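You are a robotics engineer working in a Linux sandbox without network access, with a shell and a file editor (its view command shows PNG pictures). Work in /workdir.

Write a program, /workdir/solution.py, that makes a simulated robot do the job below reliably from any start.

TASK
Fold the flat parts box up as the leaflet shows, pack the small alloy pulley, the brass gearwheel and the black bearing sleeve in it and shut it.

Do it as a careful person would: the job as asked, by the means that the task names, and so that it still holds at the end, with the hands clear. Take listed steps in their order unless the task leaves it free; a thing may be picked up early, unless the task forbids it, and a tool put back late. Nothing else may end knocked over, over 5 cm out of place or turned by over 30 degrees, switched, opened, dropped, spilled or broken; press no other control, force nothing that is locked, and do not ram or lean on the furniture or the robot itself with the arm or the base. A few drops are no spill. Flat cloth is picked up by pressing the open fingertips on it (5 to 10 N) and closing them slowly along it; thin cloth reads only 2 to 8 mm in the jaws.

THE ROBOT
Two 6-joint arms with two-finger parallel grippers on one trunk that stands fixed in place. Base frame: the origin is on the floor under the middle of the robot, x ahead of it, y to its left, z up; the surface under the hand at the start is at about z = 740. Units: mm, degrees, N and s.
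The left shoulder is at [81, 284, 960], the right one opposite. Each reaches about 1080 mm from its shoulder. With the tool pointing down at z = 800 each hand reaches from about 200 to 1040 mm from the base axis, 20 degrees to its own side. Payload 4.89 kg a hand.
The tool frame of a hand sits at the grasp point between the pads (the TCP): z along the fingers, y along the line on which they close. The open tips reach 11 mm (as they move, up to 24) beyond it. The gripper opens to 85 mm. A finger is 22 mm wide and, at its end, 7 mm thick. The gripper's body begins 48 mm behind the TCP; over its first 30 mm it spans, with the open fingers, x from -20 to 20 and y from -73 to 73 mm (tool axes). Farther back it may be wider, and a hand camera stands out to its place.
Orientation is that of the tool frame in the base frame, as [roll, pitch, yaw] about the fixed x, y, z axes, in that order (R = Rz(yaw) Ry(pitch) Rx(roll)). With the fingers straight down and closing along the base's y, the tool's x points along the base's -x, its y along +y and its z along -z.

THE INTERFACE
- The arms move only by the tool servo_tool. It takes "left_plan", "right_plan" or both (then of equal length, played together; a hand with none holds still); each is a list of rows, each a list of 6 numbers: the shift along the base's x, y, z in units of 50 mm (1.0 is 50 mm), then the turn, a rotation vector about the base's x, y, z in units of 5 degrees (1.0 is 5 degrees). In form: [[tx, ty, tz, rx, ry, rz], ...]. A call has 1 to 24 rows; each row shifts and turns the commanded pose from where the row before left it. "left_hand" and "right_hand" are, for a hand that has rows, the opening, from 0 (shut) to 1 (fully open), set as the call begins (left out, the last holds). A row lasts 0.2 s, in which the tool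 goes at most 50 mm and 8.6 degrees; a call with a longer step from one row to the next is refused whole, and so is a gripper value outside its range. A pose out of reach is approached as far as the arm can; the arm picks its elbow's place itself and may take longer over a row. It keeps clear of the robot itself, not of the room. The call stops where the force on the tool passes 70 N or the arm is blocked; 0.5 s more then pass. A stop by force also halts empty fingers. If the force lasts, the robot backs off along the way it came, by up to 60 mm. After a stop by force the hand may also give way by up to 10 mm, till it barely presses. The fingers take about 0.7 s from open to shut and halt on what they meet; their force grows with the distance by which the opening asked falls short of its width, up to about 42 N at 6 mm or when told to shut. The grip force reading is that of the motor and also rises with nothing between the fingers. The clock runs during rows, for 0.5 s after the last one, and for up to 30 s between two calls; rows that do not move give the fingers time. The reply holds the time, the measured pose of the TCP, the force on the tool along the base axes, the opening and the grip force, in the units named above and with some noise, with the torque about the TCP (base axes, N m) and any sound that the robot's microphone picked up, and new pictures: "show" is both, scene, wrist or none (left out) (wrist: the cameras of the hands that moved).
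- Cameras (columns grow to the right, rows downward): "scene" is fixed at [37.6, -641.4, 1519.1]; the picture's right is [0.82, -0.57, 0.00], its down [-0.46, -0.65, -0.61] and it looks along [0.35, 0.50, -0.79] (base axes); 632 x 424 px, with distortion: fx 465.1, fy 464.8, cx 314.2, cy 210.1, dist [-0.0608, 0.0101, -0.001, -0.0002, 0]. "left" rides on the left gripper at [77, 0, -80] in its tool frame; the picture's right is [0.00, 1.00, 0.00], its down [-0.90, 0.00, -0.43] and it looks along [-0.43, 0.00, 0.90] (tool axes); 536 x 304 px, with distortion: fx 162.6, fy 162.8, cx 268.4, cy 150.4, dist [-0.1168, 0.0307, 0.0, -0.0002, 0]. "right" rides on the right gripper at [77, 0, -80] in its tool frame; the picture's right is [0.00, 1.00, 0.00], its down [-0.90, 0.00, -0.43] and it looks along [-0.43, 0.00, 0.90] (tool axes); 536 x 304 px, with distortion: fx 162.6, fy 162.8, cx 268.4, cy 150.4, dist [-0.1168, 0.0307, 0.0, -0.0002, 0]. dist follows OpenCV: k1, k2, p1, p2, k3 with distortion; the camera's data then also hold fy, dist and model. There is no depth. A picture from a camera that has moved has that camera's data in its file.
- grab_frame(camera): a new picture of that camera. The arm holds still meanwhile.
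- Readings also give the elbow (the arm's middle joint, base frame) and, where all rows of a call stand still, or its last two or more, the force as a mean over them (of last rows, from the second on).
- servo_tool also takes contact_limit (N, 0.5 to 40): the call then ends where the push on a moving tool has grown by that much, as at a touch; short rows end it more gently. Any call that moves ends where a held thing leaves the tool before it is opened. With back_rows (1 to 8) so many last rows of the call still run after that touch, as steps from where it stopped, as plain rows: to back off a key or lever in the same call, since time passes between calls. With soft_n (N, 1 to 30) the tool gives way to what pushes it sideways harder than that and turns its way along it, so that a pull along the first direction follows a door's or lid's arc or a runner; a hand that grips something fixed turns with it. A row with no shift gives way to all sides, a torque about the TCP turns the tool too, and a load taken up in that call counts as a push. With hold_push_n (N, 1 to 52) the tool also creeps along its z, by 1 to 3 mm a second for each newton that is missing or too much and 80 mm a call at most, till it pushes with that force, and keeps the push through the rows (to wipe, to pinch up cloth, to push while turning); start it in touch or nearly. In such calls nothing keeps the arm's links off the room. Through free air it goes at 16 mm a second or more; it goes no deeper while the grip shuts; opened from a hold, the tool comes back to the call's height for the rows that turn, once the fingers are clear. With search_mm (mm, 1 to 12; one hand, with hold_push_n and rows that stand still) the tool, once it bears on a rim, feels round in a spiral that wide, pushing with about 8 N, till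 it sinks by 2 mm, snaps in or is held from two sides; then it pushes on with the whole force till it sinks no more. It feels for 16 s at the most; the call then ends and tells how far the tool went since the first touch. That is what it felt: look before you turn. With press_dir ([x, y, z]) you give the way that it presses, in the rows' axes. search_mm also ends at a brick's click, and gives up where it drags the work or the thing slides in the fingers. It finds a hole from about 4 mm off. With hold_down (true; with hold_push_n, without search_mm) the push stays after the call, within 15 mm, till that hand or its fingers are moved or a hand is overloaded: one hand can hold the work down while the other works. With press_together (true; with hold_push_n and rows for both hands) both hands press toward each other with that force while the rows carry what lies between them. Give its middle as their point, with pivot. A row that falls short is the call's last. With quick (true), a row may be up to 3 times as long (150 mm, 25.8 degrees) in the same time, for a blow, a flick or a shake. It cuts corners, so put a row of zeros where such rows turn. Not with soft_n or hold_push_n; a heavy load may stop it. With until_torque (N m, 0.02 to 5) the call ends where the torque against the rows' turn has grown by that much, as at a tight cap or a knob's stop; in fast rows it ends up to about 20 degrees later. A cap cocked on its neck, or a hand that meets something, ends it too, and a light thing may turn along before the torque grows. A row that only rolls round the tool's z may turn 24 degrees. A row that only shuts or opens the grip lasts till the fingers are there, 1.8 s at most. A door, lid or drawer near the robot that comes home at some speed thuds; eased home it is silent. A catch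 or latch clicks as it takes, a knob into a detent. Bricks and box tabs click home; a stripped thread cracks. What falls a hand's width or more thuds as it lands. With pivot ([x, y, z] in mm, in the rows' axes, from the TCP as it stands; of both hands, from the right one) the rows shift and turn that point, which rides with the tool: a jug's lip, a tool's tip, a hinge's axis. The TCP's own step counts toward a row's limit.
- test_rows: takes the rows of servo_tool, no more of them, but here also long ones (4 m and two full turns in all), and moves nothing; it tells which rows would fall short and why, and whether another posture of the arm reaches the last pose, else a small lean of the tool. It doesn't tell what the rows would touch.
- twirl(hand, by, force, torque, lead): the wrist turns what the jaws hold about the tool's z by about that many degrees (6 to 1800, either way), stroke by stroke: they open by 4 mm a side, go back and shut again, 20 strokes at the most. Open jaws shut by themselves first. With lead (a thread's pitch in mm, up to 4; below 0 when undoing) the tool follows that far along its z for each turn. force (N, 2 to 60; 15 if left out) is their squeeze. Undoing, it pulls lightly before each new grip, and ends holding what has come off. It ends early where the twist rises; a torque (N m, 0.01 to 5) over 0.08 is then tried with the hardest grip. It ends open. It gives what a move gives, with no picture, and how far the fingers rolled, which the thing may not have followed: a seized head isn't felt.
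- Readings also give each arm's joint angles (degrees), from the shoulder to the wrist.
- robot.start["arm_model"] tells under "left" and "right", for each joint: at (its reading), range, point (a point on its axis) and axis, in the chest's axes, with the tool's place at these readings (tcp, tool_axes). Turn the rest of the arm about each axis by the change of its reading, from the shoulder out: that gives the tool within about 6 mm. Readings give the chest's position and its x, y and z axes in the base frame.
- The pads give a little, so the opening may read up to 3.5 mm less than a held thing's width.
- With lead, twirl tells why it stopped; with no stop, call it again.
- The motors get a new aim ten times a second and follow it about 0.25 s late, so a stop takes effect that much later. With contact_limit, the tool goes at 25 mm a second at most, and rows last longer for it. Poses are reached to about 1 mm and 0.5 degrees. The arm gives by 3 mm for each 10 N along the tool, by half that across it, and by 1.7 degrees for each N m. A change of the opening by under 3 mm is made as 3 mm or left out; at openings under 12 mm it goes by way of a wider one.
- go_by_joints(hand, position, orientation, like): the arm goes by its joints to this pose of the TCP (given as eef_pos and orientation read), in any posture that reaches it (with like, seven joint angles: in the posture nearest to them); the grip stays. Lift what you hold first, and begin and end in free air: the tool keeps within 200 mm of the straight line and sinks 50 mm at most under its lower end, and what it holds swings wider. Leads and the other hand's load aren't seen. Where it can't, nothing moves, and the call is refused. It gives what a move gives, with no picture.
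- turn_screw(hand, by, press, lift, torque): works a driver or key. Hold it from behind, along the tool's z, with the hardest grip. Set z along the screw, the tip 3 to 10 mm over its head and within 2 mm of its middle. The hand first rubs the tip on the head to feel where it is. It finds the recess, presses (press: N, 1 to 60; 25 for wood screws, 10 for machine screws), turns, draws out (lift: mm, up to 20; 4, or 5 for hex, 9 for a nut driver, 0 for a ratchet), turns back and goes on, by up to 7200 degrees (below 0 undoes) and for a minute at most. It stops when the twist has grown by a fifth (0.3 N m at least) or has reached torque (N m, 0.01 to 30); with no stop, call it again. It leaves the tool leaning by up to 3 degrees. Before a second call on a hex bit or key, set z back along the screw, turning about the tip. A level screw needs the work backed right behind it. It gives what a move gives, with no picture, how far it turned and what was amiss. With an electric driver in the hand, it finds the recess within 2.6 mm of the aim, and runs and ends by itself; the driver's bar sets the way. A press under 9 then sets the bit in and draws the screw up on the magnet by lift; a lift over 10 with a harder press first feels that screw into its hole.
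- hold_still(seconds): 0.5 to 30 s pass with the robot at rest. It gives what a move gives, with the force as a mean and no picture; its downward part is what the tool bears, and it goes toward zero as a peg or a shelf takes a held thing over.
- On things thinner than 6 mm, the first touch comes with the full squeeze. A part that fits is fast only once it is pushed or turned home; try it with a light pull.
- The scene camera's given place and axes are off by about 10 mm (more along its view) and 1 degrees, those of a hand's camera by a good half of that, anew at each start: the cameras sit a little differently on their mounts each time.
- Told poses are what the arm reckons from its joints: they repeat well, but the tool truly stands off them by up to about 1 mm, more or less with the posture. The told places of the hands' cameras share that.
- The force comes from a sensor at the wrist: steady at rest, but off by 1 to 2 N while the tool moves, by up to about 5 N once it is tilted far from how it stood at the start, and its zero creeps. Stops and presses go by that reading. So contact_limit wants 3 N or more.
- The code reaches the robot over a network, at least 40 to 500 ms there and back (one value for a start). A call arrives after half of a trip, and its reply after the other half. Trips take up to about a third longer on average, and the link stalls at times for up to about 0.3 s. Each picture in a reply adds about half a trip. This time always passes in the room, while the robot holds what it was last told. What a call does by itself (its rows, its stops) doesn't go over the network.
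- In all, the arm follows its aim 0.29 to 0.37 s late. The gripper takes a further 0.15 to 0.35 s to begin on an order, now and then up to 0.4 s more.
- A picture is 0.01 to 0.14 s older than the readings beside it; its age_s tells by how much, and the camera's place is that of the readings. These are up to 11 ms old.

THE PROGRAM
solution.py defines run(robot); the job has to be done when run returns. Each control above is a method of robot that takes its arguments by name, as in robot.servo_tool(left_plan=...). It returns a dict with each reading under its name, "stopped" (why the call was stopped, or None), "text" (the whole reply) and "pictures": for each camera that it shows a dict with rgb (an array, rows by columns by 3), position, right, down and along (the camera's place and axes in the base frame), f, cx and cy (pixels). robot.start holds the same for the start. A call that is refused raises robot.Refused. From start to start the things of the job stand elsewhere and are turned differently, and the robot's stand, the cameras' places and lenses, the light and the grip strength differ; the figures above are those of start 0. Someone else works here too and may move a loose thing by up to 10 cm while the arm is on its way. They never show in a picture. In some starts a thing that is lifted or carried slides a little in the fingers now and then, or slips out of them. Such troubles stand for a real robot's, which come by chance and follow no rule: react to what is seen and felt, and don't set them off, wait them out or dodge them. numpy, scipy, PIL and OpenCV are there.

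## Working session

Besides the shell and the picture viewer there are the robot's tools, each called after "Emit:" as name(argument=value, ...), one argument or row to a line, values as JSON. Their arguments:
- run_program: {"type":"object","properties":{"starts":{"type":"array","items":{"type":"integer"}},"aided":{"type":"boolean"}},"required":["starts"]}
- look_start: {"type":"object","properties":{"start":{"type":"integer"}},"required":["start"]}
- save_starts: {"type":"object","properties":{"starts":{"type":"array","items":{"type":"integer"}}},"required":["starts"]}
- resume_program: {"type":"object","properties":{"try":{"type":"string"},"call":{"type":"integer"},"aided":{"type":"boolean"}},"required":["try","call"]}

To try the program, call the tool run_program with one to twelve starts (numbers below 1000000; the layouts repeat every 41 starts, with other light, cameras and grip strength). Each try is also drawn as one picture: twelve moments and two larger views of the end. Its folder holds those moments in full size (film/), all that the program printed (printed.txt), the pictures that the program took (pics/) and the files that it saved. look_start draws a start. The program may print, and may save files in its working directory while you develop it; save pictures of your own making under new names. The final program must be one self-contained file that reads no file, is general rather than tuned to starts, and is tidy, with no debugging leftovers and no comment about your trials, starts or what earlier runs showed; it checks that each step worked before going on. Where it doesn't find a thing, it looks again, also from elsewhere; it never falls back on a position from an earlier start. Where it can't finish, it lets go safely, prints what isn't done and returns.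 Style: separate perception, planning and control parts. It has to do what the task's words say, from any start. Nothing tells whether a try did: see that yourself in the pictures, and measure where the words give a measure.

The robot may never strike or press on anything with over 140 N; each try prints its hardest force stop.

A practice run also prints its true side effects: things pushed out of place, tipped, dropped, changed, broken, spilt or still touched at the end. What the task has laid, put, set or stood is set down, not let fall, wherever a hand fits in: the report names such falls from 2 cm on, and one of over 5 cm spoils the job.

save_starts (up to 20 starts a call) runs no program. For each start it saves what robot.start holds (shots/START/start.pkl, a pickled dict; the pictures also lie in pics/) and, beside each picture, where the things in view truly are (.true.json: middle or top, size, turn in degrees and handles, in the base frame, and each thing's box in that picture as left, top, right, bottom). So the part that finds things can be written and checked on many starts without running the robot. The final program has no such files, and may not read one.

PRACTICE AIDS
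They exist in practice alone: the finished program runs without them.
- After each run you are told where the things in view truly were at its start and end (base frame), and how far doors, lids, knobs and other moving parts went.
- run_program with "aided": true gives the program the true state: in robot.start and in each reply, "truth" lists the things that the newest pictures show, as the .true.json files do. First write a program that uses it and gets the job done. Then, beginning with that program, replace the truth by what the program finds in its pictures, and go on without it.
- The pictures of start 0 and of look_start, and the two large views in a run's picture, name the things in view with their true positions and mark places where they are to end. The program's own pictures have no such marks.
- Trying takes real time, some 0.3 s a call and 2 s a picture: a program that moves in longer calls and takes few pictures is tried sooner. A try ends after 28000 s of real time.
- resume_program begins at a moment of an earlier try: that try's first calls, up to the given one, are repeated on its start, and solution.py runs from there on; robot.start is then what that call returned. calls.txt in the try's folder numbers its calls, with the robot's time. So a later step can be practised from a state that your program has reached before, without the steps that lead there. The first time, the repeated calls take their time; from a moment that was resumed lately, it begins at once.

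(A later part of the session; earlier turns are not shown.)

Emit:
run_program(
  starts=[1034,1059,1061,1062,1025,1026,1031,1043,1044,1047],
)

```text
start 1034: the program ran to its end; ended at 862 s after 391 calls; force stops 0; side effects: none; picture: runs/077_start1034/film.png
truly, at the start (base frame, mm): flat parts box middle [399.0, -35.0, 741.0], turned -158.0 degrees; small alloy pulley middle [368.0, 311.0, 748.0], turned 29.0 degrees; flat parts box inside top [399.0, -37.0, 743.0], turned -158.0 degrees; brass gearwheel middle [336.0, 229.0, 748.0], turned -175.0 degrees; black bearing sleeve middle [555.0, 215.0, 748.0], turned 96.0 degrees; leaflet middle [731.0, -172.0, 873.0], turned -97.0 degrees; flat parts box left back ear middle [551.0, -95.0, 741.0], turned to 0.0 degrees (shut 90.0, open 0.0); flat parts box left side middle [508.0, 9.0, 741.0], turned to 0.0 degrees (shut 90.0, open 0.0); flat parts box left lid wing middle [583.0, -203.0, 741.0], turned to 0.0 degrees (shut 90.0, open 0.0); flat parts box back wall middle [442.0, -140.0, 741.0], turned to -0.0 degrees (shut 90.0, open 0.0); flat parts box lid middle [483.0, -240.0, 741.0], turned to 0.0 degrees (shut 90.0, open 0.0); flat parts box left front ear middle [465.0, 113.0, 741.0], turned to -0.0 degrees (shut 90.0, open 0.0); flat parts box right back ear middle [332.0, -184.0, 741.0], turned to 0.0 degrees (shut 90.0, open 0.0); flat parts box inner wall middle [333.0, 124.0, 741.0], turned to -0.0 degrees (shut 90.0, open 0.0); flat parts box lid flap middle [522.0, -336.0, 741.0], turned to 0.0 degrees (shut 90.0, open 0.0); flat parts box front wall middle [356.0, 69.0, 741.0], turned to -0.0 degrees (shut 90.0, open 0.0)
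truly, at the end (base frame, mm): flat parts box middle [427.0, -268.0, 741.0], turned -174.0 degrees; small alloy pulley middle [388.0, -287.0, 751.0], turned 25.0 degrees; flat parts box inside top [427.0, -270.0, 743.0], turned -174.0 degrees; brass gearwheel middle [464.0, -279.0, 751.0], turned -175.0 degrees; black bearing sleeve middle [423.0, -233.0, 751.0], turned 6.0 degrees; flat parts box left back ear middle [497.0, -345.0, 768.0], turned to 89.4 degrees (shut 90.0, open 0.0); flat parts box back wall middle [435.0, -355.0, 768.0], turned to 87.6 degrees (shut 90.0, open 0.0); flat parts box right back ear middle [373.0, -357.0, 768.0], turned to 89.4 degrees (shut 90.0, open 0.0); flat parts box lid middle [427.0, -275.0, 795.0], turned to 91.7 degrees (shut 90.0, open 0.0); flat parts box left lid wing middle [511.0, -263.0, 775.0], turned to 95.8 degrees (shut 90.0, open 0.0); flat parts box left side middle [518.0, -259.0, 768.0], turned to 89.3 degrees (shut 90.0, open 0.0); flat parts box right lid wing middle [343.0, -280.0, 775.0], turned to 96.7 degrees (shut 90.0, open 0.0); flat parts box right side middle [335.0, -277.0, 768.0], turned to 89.2 degrees (shut 90.0, open 0.0)
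truly, parts that move: flat parts box left back ear turns from 90 (shut) to 0 (open) degrees: 0 at the start, -68.3 to 150.4 on the way, 89.4 at the end; flat parts box left side turns from 90 (shut) to 0 (open) degrees: 0 at the start, 0 to 157.9 on the way, 89.3 at the end; flat parts box left lid wing turns from 90 (shut) to 0 (open) degrees: 0 at the start, 0 to 163.6 on the way, 95.8 at the end; flat parts box back wall turns from 90 (shut) to 0 (open) degrees: -0 at the start, -0 to 90.5 on the way, 87.6 at the end; flat parts box lid turns from 90 (shut) to 0 (open) degrees: 0 at the start, -1.3 to 91.7 on the way, 91.7 at the end; flat parts box left front ear turns from 90 (shut) to 0 (open) degrees: -0 at the start, -68.4 to 144.2 on the way, 89.6 at the end; flat parts box right back ear turns from 90 (shut) to 0 (open) degrees: 0 at the start, -64.2 to 146.8 on the way, 89.4 at the end; flat parts box inner wall turns from 90 (shut) to 0 (open) degrees: -0 at the start, -0 to 126.8 on the way, 92.9 at the end
The box is folded, packed and shut.

start 1059: the program ran to its end; ended at 719 s after 341 calls; force stops 0; side effects: none; picture: runs/077_start1059/film.png
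truly, at the start (base frame, mm): flat parts box middle [508.0, -150.0, 741.0], turned -171.0 degrees; small alloy pulley middle [323.0, 13.0, 748.0], turned 83.0 degrees; flat parts box inside top [508.0, -152.0, 743.0], turned -171.0 degrees; brass gearwheel middle [417.0, 156.0, 748.0], turned 34.0 degrees; black bearing sleeve middle [557.0, 123.0, 748.0], turned -103.0 degrees; flat parts box back wall middle [526.0, -262.0, 741.0], turned to -0.0 degrees (shut 90.0, open 0.0); flat parts box left back ear middle [643.0, -243.0, 741.0], turned to 0.0 degrees (shut 90.0, open 0.0); leaflet middle [800.0, -177.0, 873.0], turned -91.0 degrees; flat parts box left side middle [625.0, -131.0, 741.0], turned to 0.0 degrees (shut 90.0, open 0.0); flat parts box lid middle [544.0, -369.0, 741.0], turned to 0.0 degrees (shut 90.0, open 0.0); flat parts box left lid wing middle [650.0, -355.0, 741.0], turned to 0.0 degrees (shut 90.0, open 0.0); flat parts box inner wall middle [480.0, 20.0, 741.0], turned to -0.0 degrees (shut 90.0, open 0.0); flat parts box right back ear middle [410.0, -281.0, 741.0], turned to 0.0 degrees (shut 90.0, open 0.0); flat parts box wall top middle [485.0, -9.0, 741.0], turned to -0.0 degrees (shut 90.0, open 0.0); flat parts box right side middle [391.0, -169.0, 741.0], turned to 0.0 degrees (shut 90.0, open 0.0); flat parts box left front ear middle [607.0, -20.0, 741.0], turned to -0.0 degrees (shut 90.0, open 0.0)
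truly, at the end (base frame, mm): flat parts box middle [451.0, -246.0, 741.0], turned -174.0 degrees; small alloy pulley middle [491.0, -258.0, 751.0], turned 78.0 degrees; flat parts box inside top [451.0, -248.0, 743.0], turned -174.0 degrees; brass gearwheel middle [416.0, -266.0, 751.0], turned 34.0 degrees; black bearing sleeve middle [450.0, -210.0, 751.0], turned 167.0 degrees; flat parts box back wall middle [461.0, -333.0, 768.0], turned to 87.6 degrees (shut 90.0, open 0.0); flat parts box left back ear middle [522.0, -322.0, 768.0], turned to 89.4 degrees (shut 90.0, open 0.0); flat parts box right back ear middle [398.0, -336.0, 768.0], turned to 89.5 degrees (shut 90.0, open 0.0); flat parts box lid middle [452.0, -253.0, 796.0], turned to 91.5 degrees (shut 90.0, open 0.0); flat parts box left lid wing middle [536.0, -240.0, 775.0], turned to 96.3 degrees (shut 90.0, open 0.0); flat parts box left side middle [543.0, -236.0, 768.0], turned to 89.2 degrees (shut 90.0, open 0.0); flat parts box right lid wing middle [367.0, -258.0, 775.0], turned to 96.3 degrees (shut 90.0, open 0.0); flat parts box right side middle [360.0, -256.0, 768.0], turned to 89.2 degrees (shut 90.0, open 0.0)
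truly, parts that move: flat parts box back wall turns from 90 (shut) to 0 (open) degrees: -0 at the start, -0 to 90.5 on the way, 87.6 at the end; flat parts box left back ear turns from 90 (shut) to 0 (open) degrees: 0 at the start, -69.1 to 153.2 on the way, 89.4 at the end; flat parts box left side turns from 90 (shut) to 0 (open) degrees: 0 at the start, 0 to 158.1 on the way, 89.2 at the end; flat parts box lid turns from 90 (shut) to 0 (open) degrees: 0 at the start, -1.3 to 91.5 on the way, 91.5 at the end; flat parts box left lid wing turns from 90 (shut) to 0 (open) degrees: 0 at the start, 0 to 164.8 on the way, 96.3 at the end; flat parts box inner wall turns from 90 (shut) to 0 (open) degrees: -0 at the start, -0 to 127.9 on the way, 93.6 at the end; flat parts box right back ear turns from 90 (shut) to 0 (open) degrees: 0 at the start, -65.3 to 145.6 on the way, 89.5 at the end; flat parts box wall top turns from 90 (shut) to 0 (open) degrees: -0 at the start, -0.3 to 90.9 on the way, 85.6 at the end
The box is folded, packed and shut.

start 1061: the program ran to its end; ended at 846 s after 343 calls; force stops 0; side effects: none; picture: runs/077_start1061/film.png
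truly, at the start (base frame, mm): flat parts box middle [437.0, -55.0, 741.0], turned -171.0 degrees; small alloy pulley middle [423.0, 363.0, 748.0], turned -84.0 degrees; flat parts box inside top [437.0, -57.0, 743.0], turned -171.0 degrees; brass gearwheel middle [426.0, 287.0, 748.0], turned -91.0 degrees; black bearing sleeve middle [557.0, 239.0, 748.0], turned -128.0 degrees; flat parts box left back ear middle [571.0, -148.0, 741.0], turned to 0.0 degrees (shut 90.0, open 0.0); flat parts box left side middle [554.0, -37.0, 741.0], turned to 0.0 degrees (shut 90.0, open 0.0); flat parts box back wall middle [454.0, -167.0, 741.0], turned to -0.0 degrees (shut 90.0, open 0.0); leaflet middle [791.0, -33.0, 873.0], turned -91.0 degrees; flat parts box left lid wing middle [578.0, -261.0, 741.0], turned to 0.0 degrees (shut 90.0, open 0.0); flat parts box left front ear middle [536.0, 74.0, 741.0], turned to -0.0 degrees (shut 90.0, open 0.0); flat parts box lid middle [471.0, -274.0, 741.0], turned to 0.0 degrees (shut 90.0, open 0.0); flat parts box front wall middle [419.0, 57.0, 741.0], turned to -0.0 degrees (shut 90.0, open 0.0); flat parts box right back ear middle [338.0, -185.0, 741.0], turned to 0.0 degrees (shut 90.0, open 0.0); flat parts box right side middle [320.0, -73.0, 741.0], turned to 0.0 degrees (shut 90.0, open 0.0); flat parts box wall top middle [415.0, 86.0, 741.0], turned to -0.0 degrees (shut 90.0, open 0.0)
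truly, at the end (base frame, mm): flat parts box middle [442.0, -247.0, 741.0], turned -174.0 degrees; small alloy pulley middle [438.0, -212.0, 751.0], turned -174.0 degrees; flat parts box inside top [442.0, -248.0, 743.0], turned -174.0 degrees; brass gearwheel middle [407.0, -266.0, 751.0], turned -121.0 degrees; black bearing sleeve middle [480.0, -257.0, 751.0], turned -129.0 degrees; flat parts box back wall middle [451.0, -334.0, 768.0], turned to 87.6 degrees (shut 90.0, open 0.0); flat parts box left back ear middle [513.0, -323.0, 768.0], turned to 89.4 degrees (shut 90.0, open 0.0); flat parts box right back ear middle [389.0, -336.0, 768.0], turned to 89.4 degrees (shut 90.0, open 0.0); flat parts box lid middle [443.0, -254.0, 795.0], turned to 91.7 degrees (shut 90.0, open 0.0); flat parts box left lid wing middle [527.0, -241.0, 775.0], turned to 95.9 degrees (shut 90.0, open 0.0); flat parts box left side middle [533.0, -237.0, 768.0], turned to 89.3 degrees (shut 90.0, open 0.0); flat parts box right lid wing middle [358.0, -259.0, 775.0], turned to 96.3 degrees (shut 90.0, open 0.0)
truly, parts that move: flat parts box left back ear turns from 90 (shut) to 0 (open) degrees: 0 at the start, -68.4 to 151.7 on the way, 89.4 at the end; flat parts box left side turns from 90 (shut) to 0 (open) degrees: 0 at the start, 0 to 157.9 on the way, 89.3 at the end; flat parts box back wall turns from 90 (shut) to 0 (open) degrees: -0 at the start, -0 to 90.5 on the way, 87.6 at the end; flat parts box left lid wing turns from 90 (shut) to 0 (open) degrees: 0 at the start, 0 to 163.7 on the way, 95.9 at the end; flat parts box left front ear turns from 90 (shut) to 0 (open) degrees: -0 at the start, -68.5 to 143.9 on the way, 89.6 at the end; flat parts box lid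 turns from 90 (shut) to 0 (open) degrees: 0 at the start, -1.2 to 91.7 on the way, 91.7 at the end; flat parts box front wall turns from 90 (shut) to 0 (open) degrees: -0 at the start, -0.1 to 90.5 on the way, 89.5 at the end; flat parts box right back ear turns from 90 (shut) to 0 (open) degrees: 0 at the start, -64.6 to 147.8 on the way, 89.4 at the end
The box is folded, packed and shut.

start 1062: the program ran to its end; ended at 456 s after 193 calls; force stops 0; side effects: none; picture: runs/077_start1062/film.png
truly, at the start (base frame, mm): flat parts box middle [521.0, -148.0, 741.0], turned -167.0 degrees; small alloy pulley middle [351.0, 85.0, 748.0], turned -121.0 degrees; flat parts box inside top [521.0, -150.0, 743.0], turned -167.0 degrees; brass gearwheel middle [434.0, 124.0, 748.0], turned 180.0 degrees; black bearing sleeve middle [522.0, 173.0, 748.0], turned -58.0 degrees; flat parts box left side middle [636.0, -121.0, 741.0], turned to 0.0 degrees (shut 90.0, open 0.0); flat parts box back wall middle [547.0, -258.0, 741.0], turned to -0.0 degrees (shut 90.0, open 0.0); flat parts box front wall middle [495.0, -38.0, 741.0], turned to -0.0 degrees (shut 90.0, open 0.0); flat parts box right side middle [406.0, -175.0, 741.0], turned to 0.0 degrees (shut 90.0, open 0.0); flat parts box left back ear middle [662.0, -230.0, 741.0], turned to 0.0 degrees (shut 90.0, open 0.0); flat parts box wall top middle [488.0, -9.0, 741.0], turned to -0.0 degrees (shut 90.0, open 0.0); flat parts box left front ear middle [610.0, -11.0, 741.0], turned to -0.0 degrees (shut 90.0, open 0.0); flat parts box right back ear middle [432.0, -285.0, 741.0], turned to 0.0 degrees (shut 90.0, open 0.0); flat parts box right front ear middle [380.0,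 -66.0, 741.0], turned to -0.0 degrees (shut 90.0, open 0.0); flat parts box inner wall middle [481.0, 20.0, 741.0], turned to -0.0 degrees (shut 90.0, open 0.0); flat parts box lid middle [572.0, -363.0, 741.0], turned to 0.0 degrees (shut 90.0, open 0.0)
truly, at the end (base frame, mm): flat parts box middle [487.0, -218.0, 742.0], turned -174.0 degrees; small alloy pulley middle [351.0, 85.0, 748.0], turned -121.0 degrees; flat parts box inside top [487.0, -219.0, 743.0], turned -174.0 degrees; brass gearwheel middle [434.0, 124.0, 748.0], turned 180.0 degrees; black bearing sleeve middle [522.0, 173.0, 748.0], turned -58.0 degrees; flat parts box lid flap middle [519.0, -541.0, 742.0], turned to 0.0 degrees (shut 90.0, open 0.0); flat parts box lid middle [509.0, -438.0, 741.0], turned to 0.0 degrees (shut 90.0, open 0.0); flat parts box right lid wing middle [402.0, -452.0, 742.0], turned to 0.1 degrees (shut 90.0, open 0.0); flat parts box left lid wing middle [617.0, -431.0, 742.0], turned to 0.1 degrees (shut 90.0, open 0.0); flat parts box back wall middle [498.0, -330.0, 742.0], turned to -0.0 degrees (shut 90.0, open 0.0); flat parts box right back ear middle [381.0, -341.0, 742.0], turned to 0.0 degrees (shut 90.0, open 0.0); flat parts box left back ear middle [616.0, -318.0, 742.0], turned to 0.0 degrees (shut 90.0, open 0.0)
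truly, parts that move: flat parts box left side turns from 90 (shut) to 0 (open) degrees: 0 at the start, 0 to 0 on the way, 0 at the end; flat parts box back wall turns from 90 (shut) to 0 (open) degrees: -0 at the start, -0 to -0 on the way, -0 at the end; flat parts box front wall turns from 90 (shut) to 0 (open) degrees: -0 at the start, -0 to -0 on the way, 0 at the end; flat parts box right side turns from 90 (shut) to 0 (open) degrees: 0 at the start, 0 to 0 on the way, 0 at the end; flat parts box left back ear turns from 90 (shut) to 0 (open) degrees: 0 at the start, 0 to 0 on the way, 0 at the end; flat parts box wall top turns from 90 (shut) to 0 (open) degrees: -0 at the start, -0.2 to -0 on the way, -0.1 at the end; flat parts box left front ear turns from 90 (shut) to 0 (open) degrees: -0 at the start, -0 to -0 on the way, 0 at the end; flat parts box right back ear turns from 90 (shut) to 0 (open) degrees: 0 at the start, 0 to 0 on the way, 0 at the end
Stopped: the blank was not found, or could not be slid to a free place. Not done: laying the blank out; folding the sides up; folding the front ears in; folding and locking the front wall; folding the back ears in; folding the back wall up; folding the lid's wings and tuck; packing the pulley, the gearwheel and the sleeve; shutting the lid.

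start 1025: the program ran to its end; ended at 795 s after 369 calls; force stops 0; side effects: none; picture: runs/077_start1025/film.png
truly, at the start (base frame, mm): flat parts box middle [458.0, -101.0, 741.0], turned 144.0 degrees; small alloy pulley middle [443.0, 273.0, 748.0], turned -92.0 degrees; flat parts box inside top [457.0, -103.0, 743.0], turned 144.0 degrees; brass gearwheel middle [571.0, 192.0, 748.0], turned -84.0 degrees; black bearing sleeve middle [306.0, 302.0, 748.0], turned -39.0 degrees; leaflet middle [772.0, -48.0, 873.0], turned -95.0 degrees; flat parts box left front ear middle [620.0, -80.0, 741.0], turned to -0.0 degrees (shut 90.0, open 0.0); flat parts box left side middle [554.0, -171.0, 741.0], turned to 0.0 degrees (shut 90.0, open 0.0); flat parts box front wall middle [525.0, -10.0, 741.0], turned to -0.0 degrees (shut 90.0, open 0.0); flat parts box wall top middle [542.0, 14.0, 741.0], turned to -0.0 degrees (shut 90.0, open 0.0); flat parts box inner wall middle [559.0, 38.0, 741.0], turned to -0.0 degrees (shut 90.0, open 0.0); flat parts box right front ear middle [429.0, 59.0, 741.0], turned to -0.0 degrees (shut 90.0, open 0.0); flat parts box left back ear middle [488.0, -262.0, 741.0], turned to 0.0 degrees (shut 90.0, open 0.0); flat parts box back wall middle [392.0, -193.0, 741.0], turned to -0.0 degrees (shut 90.0, open 0.0); flat parts box right side middle [363.0, -32.0, 741.0], turned to 0.0 degrees (shut 90.0, open 0.0); flat parts box right back ear middle [297.0, -123.0, 741.0], turned to 0.0 degrees (shut 90.0, open 0.0)
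truly, at the end (base frame, mm): flat parts box middle [437.0, -258.0, 741.0], turned -173.0 degrees; small alloy pulley middle [401.0, -276.0, 751.0], turned -93.0 degrees; flat parts box inside top [437.0, -259.0, 743.0], turned -173.0 degrees; brass gearwheel middle [474.0, -268.0, 751.0], turned -84.0 degrees; black bearing sleeve middle [434.0, -224.0, 751.0], turned -129.0 degrees; flat parts box back wall middle [447.0, -345.0, 768.0], turned to 87.6 degrees (shut 90.0, open 0.0); flat parts box left back ear middle [508.0, -334.0, 768.0], turned to 89.5 degrees (shut 90.0, open 0.0); flat parts box right back ear middle [384.0, -348.0, 768.0], turned to 89.4 degrees (shut 90.0, open 0.0); flat parts box lid middle [437.0, -265.0, 796.0], turned to 91.5 degrees (shut 90.0, open 0.0); flat parts box left lid wing middle [522.0, -251.0, 775.0], turned to 95.3 degrees (shut 90.0, open 0.0); flat parts box left side middle [528.0, -247.0, 768.0], turned to 89.7 degrees (shut 90.0, open 0.0); flat parts box right lid wing middle [353.0, -271.0, 775.0], turned to 95.6 degrees (shut 90.0, open 0.0); flat parts box right side middle [345.0, -268.0, 768.0], turned to 89.3 degrees (shut 90.0, open 0.0)
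truly, parts that move: flat parts box left front ear turns from 90 (shut) to 0 (open) degrees: -0 at the start, -70.2 to 143.9 on the way, 89.6 at the end; flat parts box left side turns from 90 (shut) to 0 (open) degrees: 0 at the start, 0 to 158.4 on the way, 89.7 at the end; flat parts box front wall turns from 90 (shut) to 0 (open) degrees: -0 at the start, -0.1 to 90.5 on the way, 89.5 at the end; flat parts box wall top turns from 90 (shut) to 0 (open) degrees: -0 at the start, -0.3 to 93.6 on the way, 88.3 at the end; flat parts box inner wall turns from 90 (shut) to 0 (open) degrees: -0 at the start, -0 to 133.8 on the way, 90.9 at the end; flat parts box right front ear turns from 90 (shut) to 0 (open) degrees: -0 at the start, -68 to 142.2 on the way, 89.6 at the end; flat parts box left back ear turns from 90 (shut) to 0 (open) degrees: 0 at the start, -70.2 to 153.3 on the way, 89.5 at the end; flat parts box back wall turns from 90 (shut) to 0 (open) degrees: -0 at the start, -0 to 90.5 on the way, 87.6 at the end
The box is folded, packed and shut.

start 1026: the program ran to its end; ended at 744 s after 349 calls; force stops 0; side effects: none; picture: runs/077_start1026/film.png
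truly, at the start (base frame, mm): flat parts box middle [430.0, -211.0, 741.0], turned 179.0 degrees; small alloy pulley middle [574.0, 94.0, 748.0], turned -22.0 degrees; flat parts box inside top [430.0, -212.0, 743.0], turned 179.0 degrees; brass gearwheel middle [469.0, 100.0, 748.0], turned 33.0 degrees; black bearing sleeve middle [558.0, 176.0, 748.0], turned -41.0 degrees; flat parts box left back ear middle [546.0, -326.0, 741.0], turned to 0.0 degrees (shut 90.0, open 0.0); flat parts box left lid wing middle [533.0, -438.0, 741.0], turned to 0.0 degrees (shut 90.0, open 0.0); flat parts box left side middle [549.0, -213.0, 741.0], turned to 0.0 degrees (shut 90.0, open 0.0); flat parts box back wall middle [428.0, -324.0, 741.0], turned to -0.0 degrees (shut 90.0, open 0.0); flat parts box lid middle [426.0, -432.0, 741.0], turned to 0.0 degrees (shut 90.0, open 0.0); leaflet middle [789.0, -98.0, 873.0], turned -84.0 degrees; flat parts box left front ear middle [551.0, -101.0, 741.0], turned to -0.0 degrees (shut 90.0, open 0.0); flat parts box lid flap middle [423.0, -535.0, 741.0], turned to 0.0 degrees (shut 90.0, open 0.0); flat parts box front wall middle [433.0, -97.0, 741.0], turned to -0.0 degrees (shut 90.0, open 0.0); flat parts box right back ear middle [310.0, -321.0, 741.0], turned to 0.0 degrees (shut 90.0, open 0.0); flat parts box right lid wing middle [318.0, -433.0, 741.0], turned to 0.0 degrees (shut 90.0, open 0.0)
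truly, at the end (base frame, mm): flat parts box middle [444.0, -256.0, 741.0], turned -175.0 degrees; small alloy pulley middle [406.0, -275.0, 751.0], turned -21.0 degrees; flat parts box inside top [444.0, -258.0, 743.0], turned -175.0 degrees; brass gearwheel middle [481.0, -269.0, 751.0], turned 33.0 degrees; black bearing sleeve middle [440.0, -222.0, 751.0], turned -138.0 degrees; flat parts box back wall middle [451.0, -344.0, 768.0], turned to 87.6 degrees (shut 90.0, open 0.0); flat parts box left back ear middle [513.0, -334.0, 768.0], turned to 89.4 degrees (shut 90.0, open 0.0); flat parts box right back ear middle [388.0, -345.0, 768.0], turned to 89.4 degrees (shut 90.0, open 0.0); flat parts box lid middle [444.0, -263.0, 796.0], turned to 91.5 degrees (shut 90.0, open 0.0); flat parts box left lid wing middle [529.0, -252.0, 775.0], turned to 94.6 degrees (shut 90.0, open 0.0); flat parts box left side middle [535.0, -248.0, 768.0], turned to 89.3 degrees (shut 90.0, open 0.0); flat parts box right lid wing middle [359.0, -267.0, 775.0], turned to 96.2 degrees (shut 90.0, open 0.0); flat parts box right side middle [352.0, -264.0, 768.0], turned to 89.3 degrees (shut 90.0, open 0.0)
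truly, parts that move: flat parts box left back ear turns from 90 (shut) to 0 (open) degrees: 0 at the start, -68 to 150 on the way, 89.4 at the end; flat parts box left lid wing turns from 90 (shut) to 0 (open) degrees: 0 at the start, 0 to 162.1 on the way, 94.6 at the end; flat parts box left side turns from 90 (shut) to 0 (open) degrees: 0 at the start, 0 to 157.8 on the way, 89.3 at the end; flat parts box back wall turns from 90 (shut) to 0 (open) degrees: -0 at the start, -0 to 90.5 on the way, 87.6 at the end; flat parts box lid turns from 90 (shut) to 0 (open) degrees: 0 at the start, -1.1 to 91.5 on the way, 91.5 at the end; flat parts box left front ear turns from 90 (shut) to 0 (open) degrees: -0 at the start, -68.1 to 143.6 on the way, 89.6 at the end; flat parts box lid flap turns from 90 (shut) to 0 (open) degrees: 0 at the start, -0.1 to 117.1 on the way, 88.1 at the end; flat parts box front wall turns from 90 (shut) to 0 (open) degrees: -0 at the start, -0.1 to 90.5 on the way, 89.5 at the end
The box is folded, packed and shut.

start 1031: the program ran to its end; ended at 855 s after 405 calls; force stops 0; side effects: none; picture: runs/077_start1031/film.png
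truly, at the start (base frame, mm): flat parts box middle [569.0, -245.0, 741.0], turned 149.0 degrees; small alloy pulley middle [657.0, 0.0, 748.0], turned 169.0 degrees; flat parts box inside top [568.0, -246.0, 743.0], turned 149.0 degrees; brass gearwheel middle [635.0, 90.0, 748.0], turned -3.0 degrees; black bearing sleeve middle [489.0, 120.0, 748.0], turned 115.0 degrees; flat parts box back wall middle [510.0, -341.0, 741.0], turned to -0.0 degrees (shut 90.0, open 0.0); flat parts box left back ear middle [611.0, -402.0, 741.0], turned to 0.0 degrees (shut 90.0, open 0.0); flat parts box left side middle [670.0, -306.0, 741.0], turned to 0.0 degrees (shut 90.0, open 0.0); flat parts box lid middle [453.0, -434.0, 741.0], turned to 0.0 degrees (shut 90.0, open 0.0); flat parts box left lid wing middle [544.0, -493.0, 741.0], turned to 0.0 degrees (shut 90.0, open 0.0); flat parts box right back ear middle [409.0, -279.0, 741.0], turned to 0.0 degrees (shut 90.0, open 0.0); flat parts box right side middle [468.0, -183.0, 741.0], turned to 0.0 degrees (shut 90.0, open 0.0); flat parts box front wall middle [628.0, -148.0, 741.0], turned to -0.0 degrees (shut 90.0, open 0.0); flat parts box left front ear middle [728.0, -210.0, 741.0], turned to -0.0 degrees (shut 90.0, open 0.0); flat parts box right lid wing middle [360.0, -380.0, 741.0], turned to 0.0 degrees (shut 90.0, open 0.0); flat parts box wall top middle [643.0, -123.0, 741.0], turned to -0.0 degrees (shut 90.0, open 0.0)
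truly, at the end (base frame, mm): flat parts box middle [490.0, -251.0, 741.0], turned -178.0 degrees; small alloy pulley middle [454.0, -267.0, 751.0], turned 169.0 degrees; flat parts box inside top [490.0, -253.0, 743.0], turned -178.0 degrees; brass gearwheel middle [529.0, -265.0, 751.0], turned -3.0 degrees; black bearing sleeve middle [491.0, -216.0, 751.0], turned 25.0 degrees; flat parts box back wall middle [493.0, -339.0, 768.0], turned to 87.6 degrees (shut 90.0, open 0.0); flat parts box left back ear middle [555.0, -333.0, 768.0], turned to 89.4 degrees (shut 90.0, open 0.0); flat parts box right back ear middle [430.0, -336.0, 768.0], turned to 89.4 degrees (shut 90.0, open 0.0); flat parts box lid middle [491.0, -258.0, 795.0], turned to 91.7 degrees (shut 90.0, open 0.0); flat parts box left lid wing middle [575.0, -252.0, 775.0], turned to 96.4 degrees (shut 90.0, open 0.0); flat parts box left side middle [582.0, -249.0, 768.0], turned to 89.3 degrees (shut 90.0, open 0.0); flat parts box right lid wing middle [406.0, -257.0, 775.0], turned to 96.2 degrees (shut 90.0, open 0.0); flat parts box right side middle [398.0, -254.0, 768.0], turned to 89.2 degrees (shut 90.0, open 0.0)
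truly, parts that move: flat parts box back wall turns from 90 (shut) to 0 (open) degrees: -0 at the start, -0 to 90.5 on the way, 87.6 at the end; flat parts box left back ear turns from 90 (shut) to 0 (open) degrees: 0 at the start, -70.1 to 152 on the way, 89.4 at the end; flat parts box left side turns from 90 (shut) to 0 (open) degrees: 0 at the start, 0 to 158.4 on the way, 89.3 at the end; flat parts box lid turns from 90 (shut) to 0 (open) degrees: 0 at the start, -1.3 to 91.7 on the way, 91.7 at the end; flat parts box left lid wing turns from 90 (shut) to 0 (open) degrees: 0 at the start, 0 to 165.1 on the way, 96.4 at the end; flat parts box right back ear turns from 90 (shut) to 0 (open) degrees: 0 at the start, -67 to 148.3 on the way, 89.4 at the end; flat parts box right side turns from 90 (shut) to 0 (open) degrees: 0 at the start, 0 to 157.5 on the way, 89.2 at the end; flat parts box front wall turns from 90 (shut) to 0 (open) degrees: -0 at the start, -0.1 to 90.5 on the way, 89.5 at the end
The box is folded, packed and shut.

start 1043: the program ran to its end; ended at 845 s after 329 calls; force stops 0; side effects: none; picture: runs/077_start1043/film.png
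truly, at the start (base frame, mm): flat parts box middle [402.0, -204.0, 741.0], turned -154.0 degrees; small alloy pulley middle [332.0, 214.0, 748.0], turned -93.0 degrees; flat parts box inside top [403.0, -206.0, 743.0], turned -154.0 degrees; brass gearwheel middle [543.0, 114.0, 748.0], turned -74.0 degrees; black bearing sleeve middle [240.0, 131.0, 748.0], turned 73.0 degrees; leaflet middle [752.0, -186.0, 873.0], turned -94.0 degrees; flat parts box left back ear middle [558.0, -253.0, 741.0], turned to 0.0 degrees (shut 90.0, open 0.0); flat parts box left lid wing middle [599.0, -358.0, 741.0], turned to 0.0 degrees (shut 90.0, open 0.0); flat parts box left side middle [508.0, -152.0, 741.0], turned to 0.0 degrees (shut 90.0, open 0.0); flat parts box back wall middle [453.0, -306.0, 741.0], turned to -0.0 degrees (shut 90.0, open 0.0); flat parts box lid middle [501.0, -403.0, 741.0], turned to 0.0 degrees (shut 90.0, open 0.0); flat parts box left front ear middle [458.0, -51.0, 741.0], turned to -0.0 degrees (shut 90.0, open 0.0); flat parts box lid flap middle [547.0, -495.0, 741.0], turned to 0.0 degrees (shut 90.0, open 0.0); flat parts box right lid wing middle [406.0, -454.0, 741.0], turned to 0.0 degrees (shut 90.0, open 0.0); flat parts box right back ear middle [347.0, -358.0, 741.0], turned to 0.0 degrees (shut 90.0, open 0.0); flat parts box front wall middle [352.0, -103.0, 741.0], turned to -0.0 degrees (shut 90.0, open 0.0)
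truly, at the end (base frame, mm): flat parts box middle [440.0, -256.0, 741.0], turned -172.0 degrees; small alloy pulley middle [434.0, -221.0, 751.0], turned 177.0 degrees; flat parts box inside top [440.0, -258.0, 743.0], turned -172.0 degrees; brass gearwheel middle [402.0, -276.0, 751.0], turned -74.0 degrees; black bearing sleeve middle [478.0, -266.0, 751.0], turned 76.0 degrees; flat parts box back wall middle [452.0, -343.0, 768.0], turned to 87.6 degrees (shut 90.0, open 0.0); flat parts box left back ear middle [513.0, -330.0, 768.0], turned to 89.4 degrees (shut 90.0, open 0.0); flat parts box right back ear middle [390.0, -348.0, 768.0], turned to 89.4 degrees (shut 90.0, open 0.0); flat parts box lid middle [441.0, -263.0, 796.0], turned to 91.5 degrees (shut 90.0, open 0.0); flat parts box left lid wing middle [524.0, -248.0, 775.0], turned to 96.1 degrees (shut 90.0, open 0.0); flat parts box left side middle [531.0, -243.0, 768.0], turned to 89.3 degrees (shut 90.0, open 0.0); flat parts box right lid wing middle [356.0, -272.0, 775.0], turned to 96.0 degrees (shut 90.0, open 0.0); flat parts box right side middle [349.0, -269.0, 768.0], turned to 89.2 degrees (shut 90.0, open 0.0)
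truly, parts that move: flat parts box left back ear turns from 90 (shut) to 0 (open) degrees: 0 at the start, -68.2 to 151 on the way, 89.4 at the end; flat parts box left lid wing turns from 90 (shut) to 0 (open) degrees: 0 at the start, 0 to 163.8 on the way, 96.1 at the end; flat parts box left side turns from 90 (shut) to 0 (open) degrees: 0 at the start, 0 to 157.8 on the way, 89.3 at the end; flat parts box back wall turns from 90 (shut) to 0 (open) degrees: -0 at the start, -0 to 90.5 on the way, 87.6 at the end; flat parts box lid turns from 90 (shut) to 0 (open) degrees: 0 at the start, -1.1 to 91.5 on the way, 91.5 at the end; flat parts box left front ear turns from 90 (shut) to 0 (open) degrees: -0 at the start, -68.2 to 143.1 on the way, 89.6 at the end; flat parts box lid flap turns from 90 (shut) to 0 (open) degrees: 0 at the start, -0.1 to 116.9 on the way, 88.2 at the end; flat parts box right lid wing turns from 90 (shut) to 0 (open) degrees: 0 at the start, 0 to 163.7 on the way, 96 at the end
The box is folded, packed and shut.

start 1044: the program ran to its end; ended at 775 s after 350 calls; force stops 0; side effects: none; picture: runs/077_start1044/film.png
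truly, at the start (base frame, mm): flat parts box middle [456.0, -200.0, 741.0], turned -179.0 degrees; small alloy pulley middle [412.0, 181.0, 748.0], turned -57.0 degrees; flat parts box inside top [456.0, -202.0, 743.0], turned -179.0 degrees; brass gearwheel middle [313.0, 168.0, 748.0], turned 177.0 degrees; black bearing sleeve middle [602.0, 1.0, 748.0], turned 46.0 degrees; leaflet middle [738.0, -299.0, 873.0], turned -83.0 degrees; flat parts box left back ear middle [576.0, -310.0, 741.0], turned to 0.0 degrees (shut 90.0, open 0.0); flat parts box left side middle [575.0, -198.0, 741.0], turned to 0.0 degrees (shut 90.0, open 0.0); flat parts box left lid wing middle [568.0, -423.0, 741.0], turned to 0.0 degrees (shut 90.0, open 0.0); flat parts box back wall middle [458.0, -313.0, 741.0], turned to -0.0 degrees (shut 90.0, open 0.0); flat parts box lid middle [460.0, -421.0, 741.0], turned to 0.0 degrees (shut 90.0, open 0.0); flat parts box left front ear middle [572.0, -85.0, 741.0], turned to -0.0 degrees (shut 90.0, open 0.0); flat parts box lid flap middle [462.0, -525.0, 741.0], turned to 0.0 degrees (shut 90.0, open 0.0); flat parts box front wall middle [454.0, -87.0, 741.0], turned to -0.0 degrees (shut 90.0, open 0.0); flat parts box right back ear middle [340.0, -315.0, 741.0], turned to 0.0 degrees (shut 90.0, open 0.0); flat parts box right lid wing middle [353.0, -427.0, 741.0], turned to 0.0 degrees (shut 90.0, open 0.0)
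truly, at the end (base frame, mm): flat parts box middle [438.0, -259.0, 741.0], turned -173.0 degrees; small alloy pulley middle [478.0, -270.0, 751.0], turned -57.0 degrees; flat parts box inside top [438.0, -261.0, 743.0], turned -173.0 degrees; brass gearwheel middle [434.0, -223.0, 751.0], turned 87.0 degrees; black bearing sleeve middle [402.0, -277.0, 751.0], turned 46.0 degrees; flat parts box back wall middle [449.0, -346.0, 768.0], turned to 87.6 degrees (shut 90.0, open 0.0); flat parts box left back ear middle [510.0, -334.0, 768.0], turned to 89.4 degrees (shut 90.0, open 0.0); flat parts box right back ear middle [386.0, -349.0, 768.0], turned to 89.5 degrees (shut 90.0, open 0.0); flat parts box lid middle [439.0, -266.0, 795.0], turned to 91.8 degrees (shut 90.0, open 0.0); leaflet middle [738.0, -299.0, 873.0], turned -83.0 degrees; flat parts box left lid wing middle [523.0, -252.0, 775.0], turned to 95.8 degrees (shut 90.0, open 0.0); flat parts box left side middle [529.0, -248.0, 768.0], turned to 89.2 degrees (shut 90.0, open 0.0); flat parts box right lid wing middle [355.0, -273.0, 775.0], turned to 97.1 degrees (shut 90.0, open 0.0); flat parts box right side middle [347.0, -270.0, 768.0], turned to 89.7 degrees (shut 90.0, open 0.0)
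truly, parts that move: flat parts box left back ear turns from 90 (shut) to 0 (open) degrees: 0 at the start, -68.9 to 153.7 on the way, 89.4 at the end; flat parts box left side turns from 90 (shut) to 0 (open) degrees: 0 at the start, 0 to 158.1 on the way, 89.2 at the end; flat parts box left lid wing turns from 90 (shut) to 0 (open) degrees: 0 at the start, 0 to 164 on the way, 95.8 at the end; flat parts box back wall turns from 90 (shut) to 0 (open) degrees: -0 at the start, -0 to 90.5 on the way, 87.6 at the end; flat parts box lid turns from 90 (shut) to 0 (open) degrees: 0 at the start, -1.2 to 91.8 on the way, 91.8 at the end; flat parts box left front ear turns from 90 (shut) to 0 (open) degrees: -0 at the start, -69 to 143.4 on the way, 89.6 at the end; flat parts box lid flap turns from 90 (shut) to 0 (open) degrees: 0 at the start, -0.1 to 117.8 on the way, 87.8 at the end; flat parts box front wall turns from 90 (shut) to 0 (open) degrees: -0 at the start, -0.1 to 90.5 on the way, 89.5 at the end
The box is folded, packed and shut.

start 1047: the program ran to its end; ended at 779 s after 354 calls; force stops 0; side effects: none; picture: runs/077_start1047/film.png
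truly, at the start (base frame, mm): flat parts box middle [488.0, -238.0, 741.0], turned 165.0 degrees; small alloy pulley middle [487.0, 52.0, 748.0], turned -55.0 degrees; flat parts box inside top [487.0, -240.0, 743.0], turned 165.0 degrees; brass gearwheel middle [556.0, 213.0, 748.0], turned 96.0 degrees; black bearing sleeve middle [573.0, 133.0, 748.0], turned 102.0 degrees; flat parts box inner wall middle [534.0, -72.0, 741.0], turned to -0.0 degrees (shut 90.0, open 0.0); flat parts box left side middle [601.0, -270.0, 741.0], turned to 0.0 degrees (shut 90.0, open 0.0); flat parts box left back ear middle [571.0, -378.0, 741.0], turned to 0.0 degrees (shut 90.0, open 0.0); flat parts box wall top middle [526.0, -100.0, 741.0], turned to -0.0 degrees (shut 90.0, open 0.0); flat parts box back wall middle [457.0, -348.0, 741.0], turned to -0.0 degrees (shut 90.0, open 0.0); flat parts box left front ear middle [631.0, -161.0, 741.0], turned to -0.0 degrees (shut 90.0, open 0.0); flat parts box front wall middle [518.0, -129.0, 741.0], turned to -0.0 degrees (shut 90.0, open 0.0); flat parts box right front ear middle [404.0, -99.0, 741.0], turned to -0.0 degrees (shut 90.0, open 0.0); flat parts box left lid wing middle [531.0, -484.0, 741.0], turned to 0.0 degrees (shut 90.0, open 0.0); flat parts box lid middle [429.0, -452.0, 741.0], turned to 0.0 degrees (shut 90.0, open 0.0); leaflet middle [870.0, -142.0, 873.0], turned -94.0 degrees
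truly, at the end (base frame, mm): flat parts box middle [473.0, -264.0, 741.0], turned -178.0 degrees; small alloy pulley middle [437.0, -278.0, 751.0], turned -55.0 degrees; flat parts box inside top [473.0, -265.0, 743.0], turned -178.0 degrees; brass gearwheel middle [473.0, -229.0, 751.0], turned 6.0 degrees; black bearing sleeve middle [511.0, -278.0, 751.0], turned 102.0 degrees; flat parts box back wall middle [476.0, -351.0, 768.0], turned to 87.6 degrees (shut 90.0, open 0.0); flat parts box left back ear middle [538.0, -345.0, 768.0], turned to 89.4 degrees (shut 90.0, open 0.0); flat parts box right back ear middle [413.0, -349.0, 768.0], turned to 89.4 degrees (shut 90.0, open 0.0); flat parts box lid middle [473.0, -271.0, 796.0], turned to 91.6 degrees (shut 90.0, open 0.0); flat parts box left lid wing middle [558.0, -264.0, 775.0], turned to 95.6 degrees (shut 90.0, open 0.0); flat parts box left side middle [565.0, -261.0, 768.0], turned to 89.3 degrees (shut 90.0, open 0.0); flat parts box right lid wing middle [389.0, -270.0, 775.0], turned to 96.5 degrees (shut 90.0, open 0.0); flat parts box right side middle [381.0, -266.0, 768.0], turned to 89.3 degrees (shut 90.0, open 0.0)
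truly, parts that move: flat parts box inner wall turns from 90 (shut) to 0 (open) degrees: -0 at the start, -0 to 127.5 on the way, 91.1 at the end; flat parts box left side turns from 90 (shut) to 0 (open) degrees: 0 at the start, 0 to 157.9 on the way, 89.3 at the end; flat parts box left back ear turns from 90 (shut) to 0 (open) degrees: 0 at the start, -68.5 to 152 on the way, 89.4 at the end; flat parts box wall top turns from 90 (shut) to 0 (open) degrees: -0 at the start, -0.3 to 92.1 on the way, 88.1 at the end; flat parts box back wall turns from 90 (shut) to 0 (open) degrees: -0 at the start, -0 to 90.5 on the way, 87.6 at the end; flat parts box left front ear turns from 90 (shut) to 0 (open) degrees: -0 at the start, -68.5 to 144.7 on the way, 89.6 at the end; flat parts box front wall turns from 90 (shut) to 0 (open) degrees: -0 at the start, -0.1 to 90.5 on the way, 89.5 at the end; flat parts box right front ear turns from 90 (shut) to 0 (open) degrees: -0 at the start, -68.1 to 142.2 on the way, 89.6 at the end
The box is folded, packed and shut.
```

```bash
cd /workdir && cp solution.py bak/final_077.py; cp -r src bak/src_077; cat off.py | head -40; ls runs/077_start1062/pics | grep png | tr '\n' ' '; cut -c1-100 runs/077_start1062/calls.txt | sed -n '20,60p'
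```

```text
import lib, time, sys, glob, os
exec(''.join(open('/workdir/src/%s.py'%n).read() for n in ('a_model','b_perception','c_planning')))
np.set_printoptions(precision=1, suppress=True, linewidth=220)
def pics(run): return sorted(f for f in glob.glob('/workdir/runs/%s*/pics/*.png'%run) if not os.path.basename(f).startswith('000'))
def load(f,mounts={}):
    cam=f.split('_')[-1][:-4]; d=lib.loadpic(f); p=Picture(cam,d,mounts.get(cam)); p.rgb=d['rgb']; p.file=f; return p
def overlay(p,box,k=2,edges=True):
    im=cv2.resize(p.rgb,None,fx=k,fy=k,interpolation=cv2.INTER_CUBIC); pl=box.placements()
    for n,(R,t) in pl.items():
        cv2.polylines(im,[np.int32(((p.project((OUTLINES[n]+CARD/2*Z)@R.T+t)+0.5)*k-0.5)*8)],True,(0,0,255),1,cv2.LINE_AA,3)
    if edges:
        for u in match_edges(p,box,3).pixels: cv2.circle(im,tuple(np.int32((u+0.5)*k-0.5)),1,(255,0,0),-1)
    return im
000_left.png 000_right.png 000_scene.png 003_right.png 006_right.png 008_right.png 011_right.png 015_left.png 017_left.png 020_left.png 025_left.png 026_right.png 041_right.png 043_right.png 046_right.png 048_right.png 052_left.png 055_left.png 057_left.png 063_left.png 064_right.png 076_right.png 078_right.png 080_right.png 083_right.png 086_left.png 089_left.png 091_left.png 096_left.png 097_right.png 108_right.png 110_right.png 112_right.png 115_right.png 118_left.png 120_left.png 123_left.png 128_left.png 129_right.png 139_right.png 142_right.png 144_right.png 146_right.png 149_left.png 152_left.png 154_left.png 159_left.png 160_right.png 170_right.png 172_right.png 174_right.png 177_right.png 180_left.png 182_left.png 184_left.png 189_left.png 190_right.png 200_right.png 202_right.png 205_right.png 207_right.png 210_left.png 212_left.png 214_left.png 219_left.png 220_right.png 20 45.4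 s grab_frame
21 45.8 s grab_frame
22 48.3 s servo_tool
23 50.4 s servo_tool
24 56.2 s servo_tool
25 61.9 s servo_tool
26 64.2 s servo_tool
27 66.3 s servo_tool
28 67.6 s servo_tool
29 70.7 s servo_tool
30 74.0 s servo_tool
31 74.2 s grab_frame
32 78.0 s servo_tool
33 78.3 s grab_frame
34 80.7 s servo_tool
35 81.0 s grab_frame
36 84.8 s servo_tool
37 85.0 s grab_frame
38 87.0 s servo_tool
39 90.1 s servo_tool
40 90.4 s grab_frame
41 94.2 s servo_tool
42 94.4 s grab_frame
43 96.8 s servo_tool
44 97.1 s grab_frame
45 100.9 s servo_tool
46 111.5 s servo_tool
47 114.2 s servo_tool
48 114.4 s grab_frame
49 114.8 s grab_frame
50 117.1 s servo_tool
51 119.2 s servo_tool
52 124.9 s servo_tool
53 128.0 s servo_tool
54 130.1 s servo_tool
55 131.4 s servo_tool
56 134.5 s servo_tool
57 137.8 s servo_tool
58 138.0 s grab_frame
59 141.8 s servo_tool
60 142.1 s grab_frame
```

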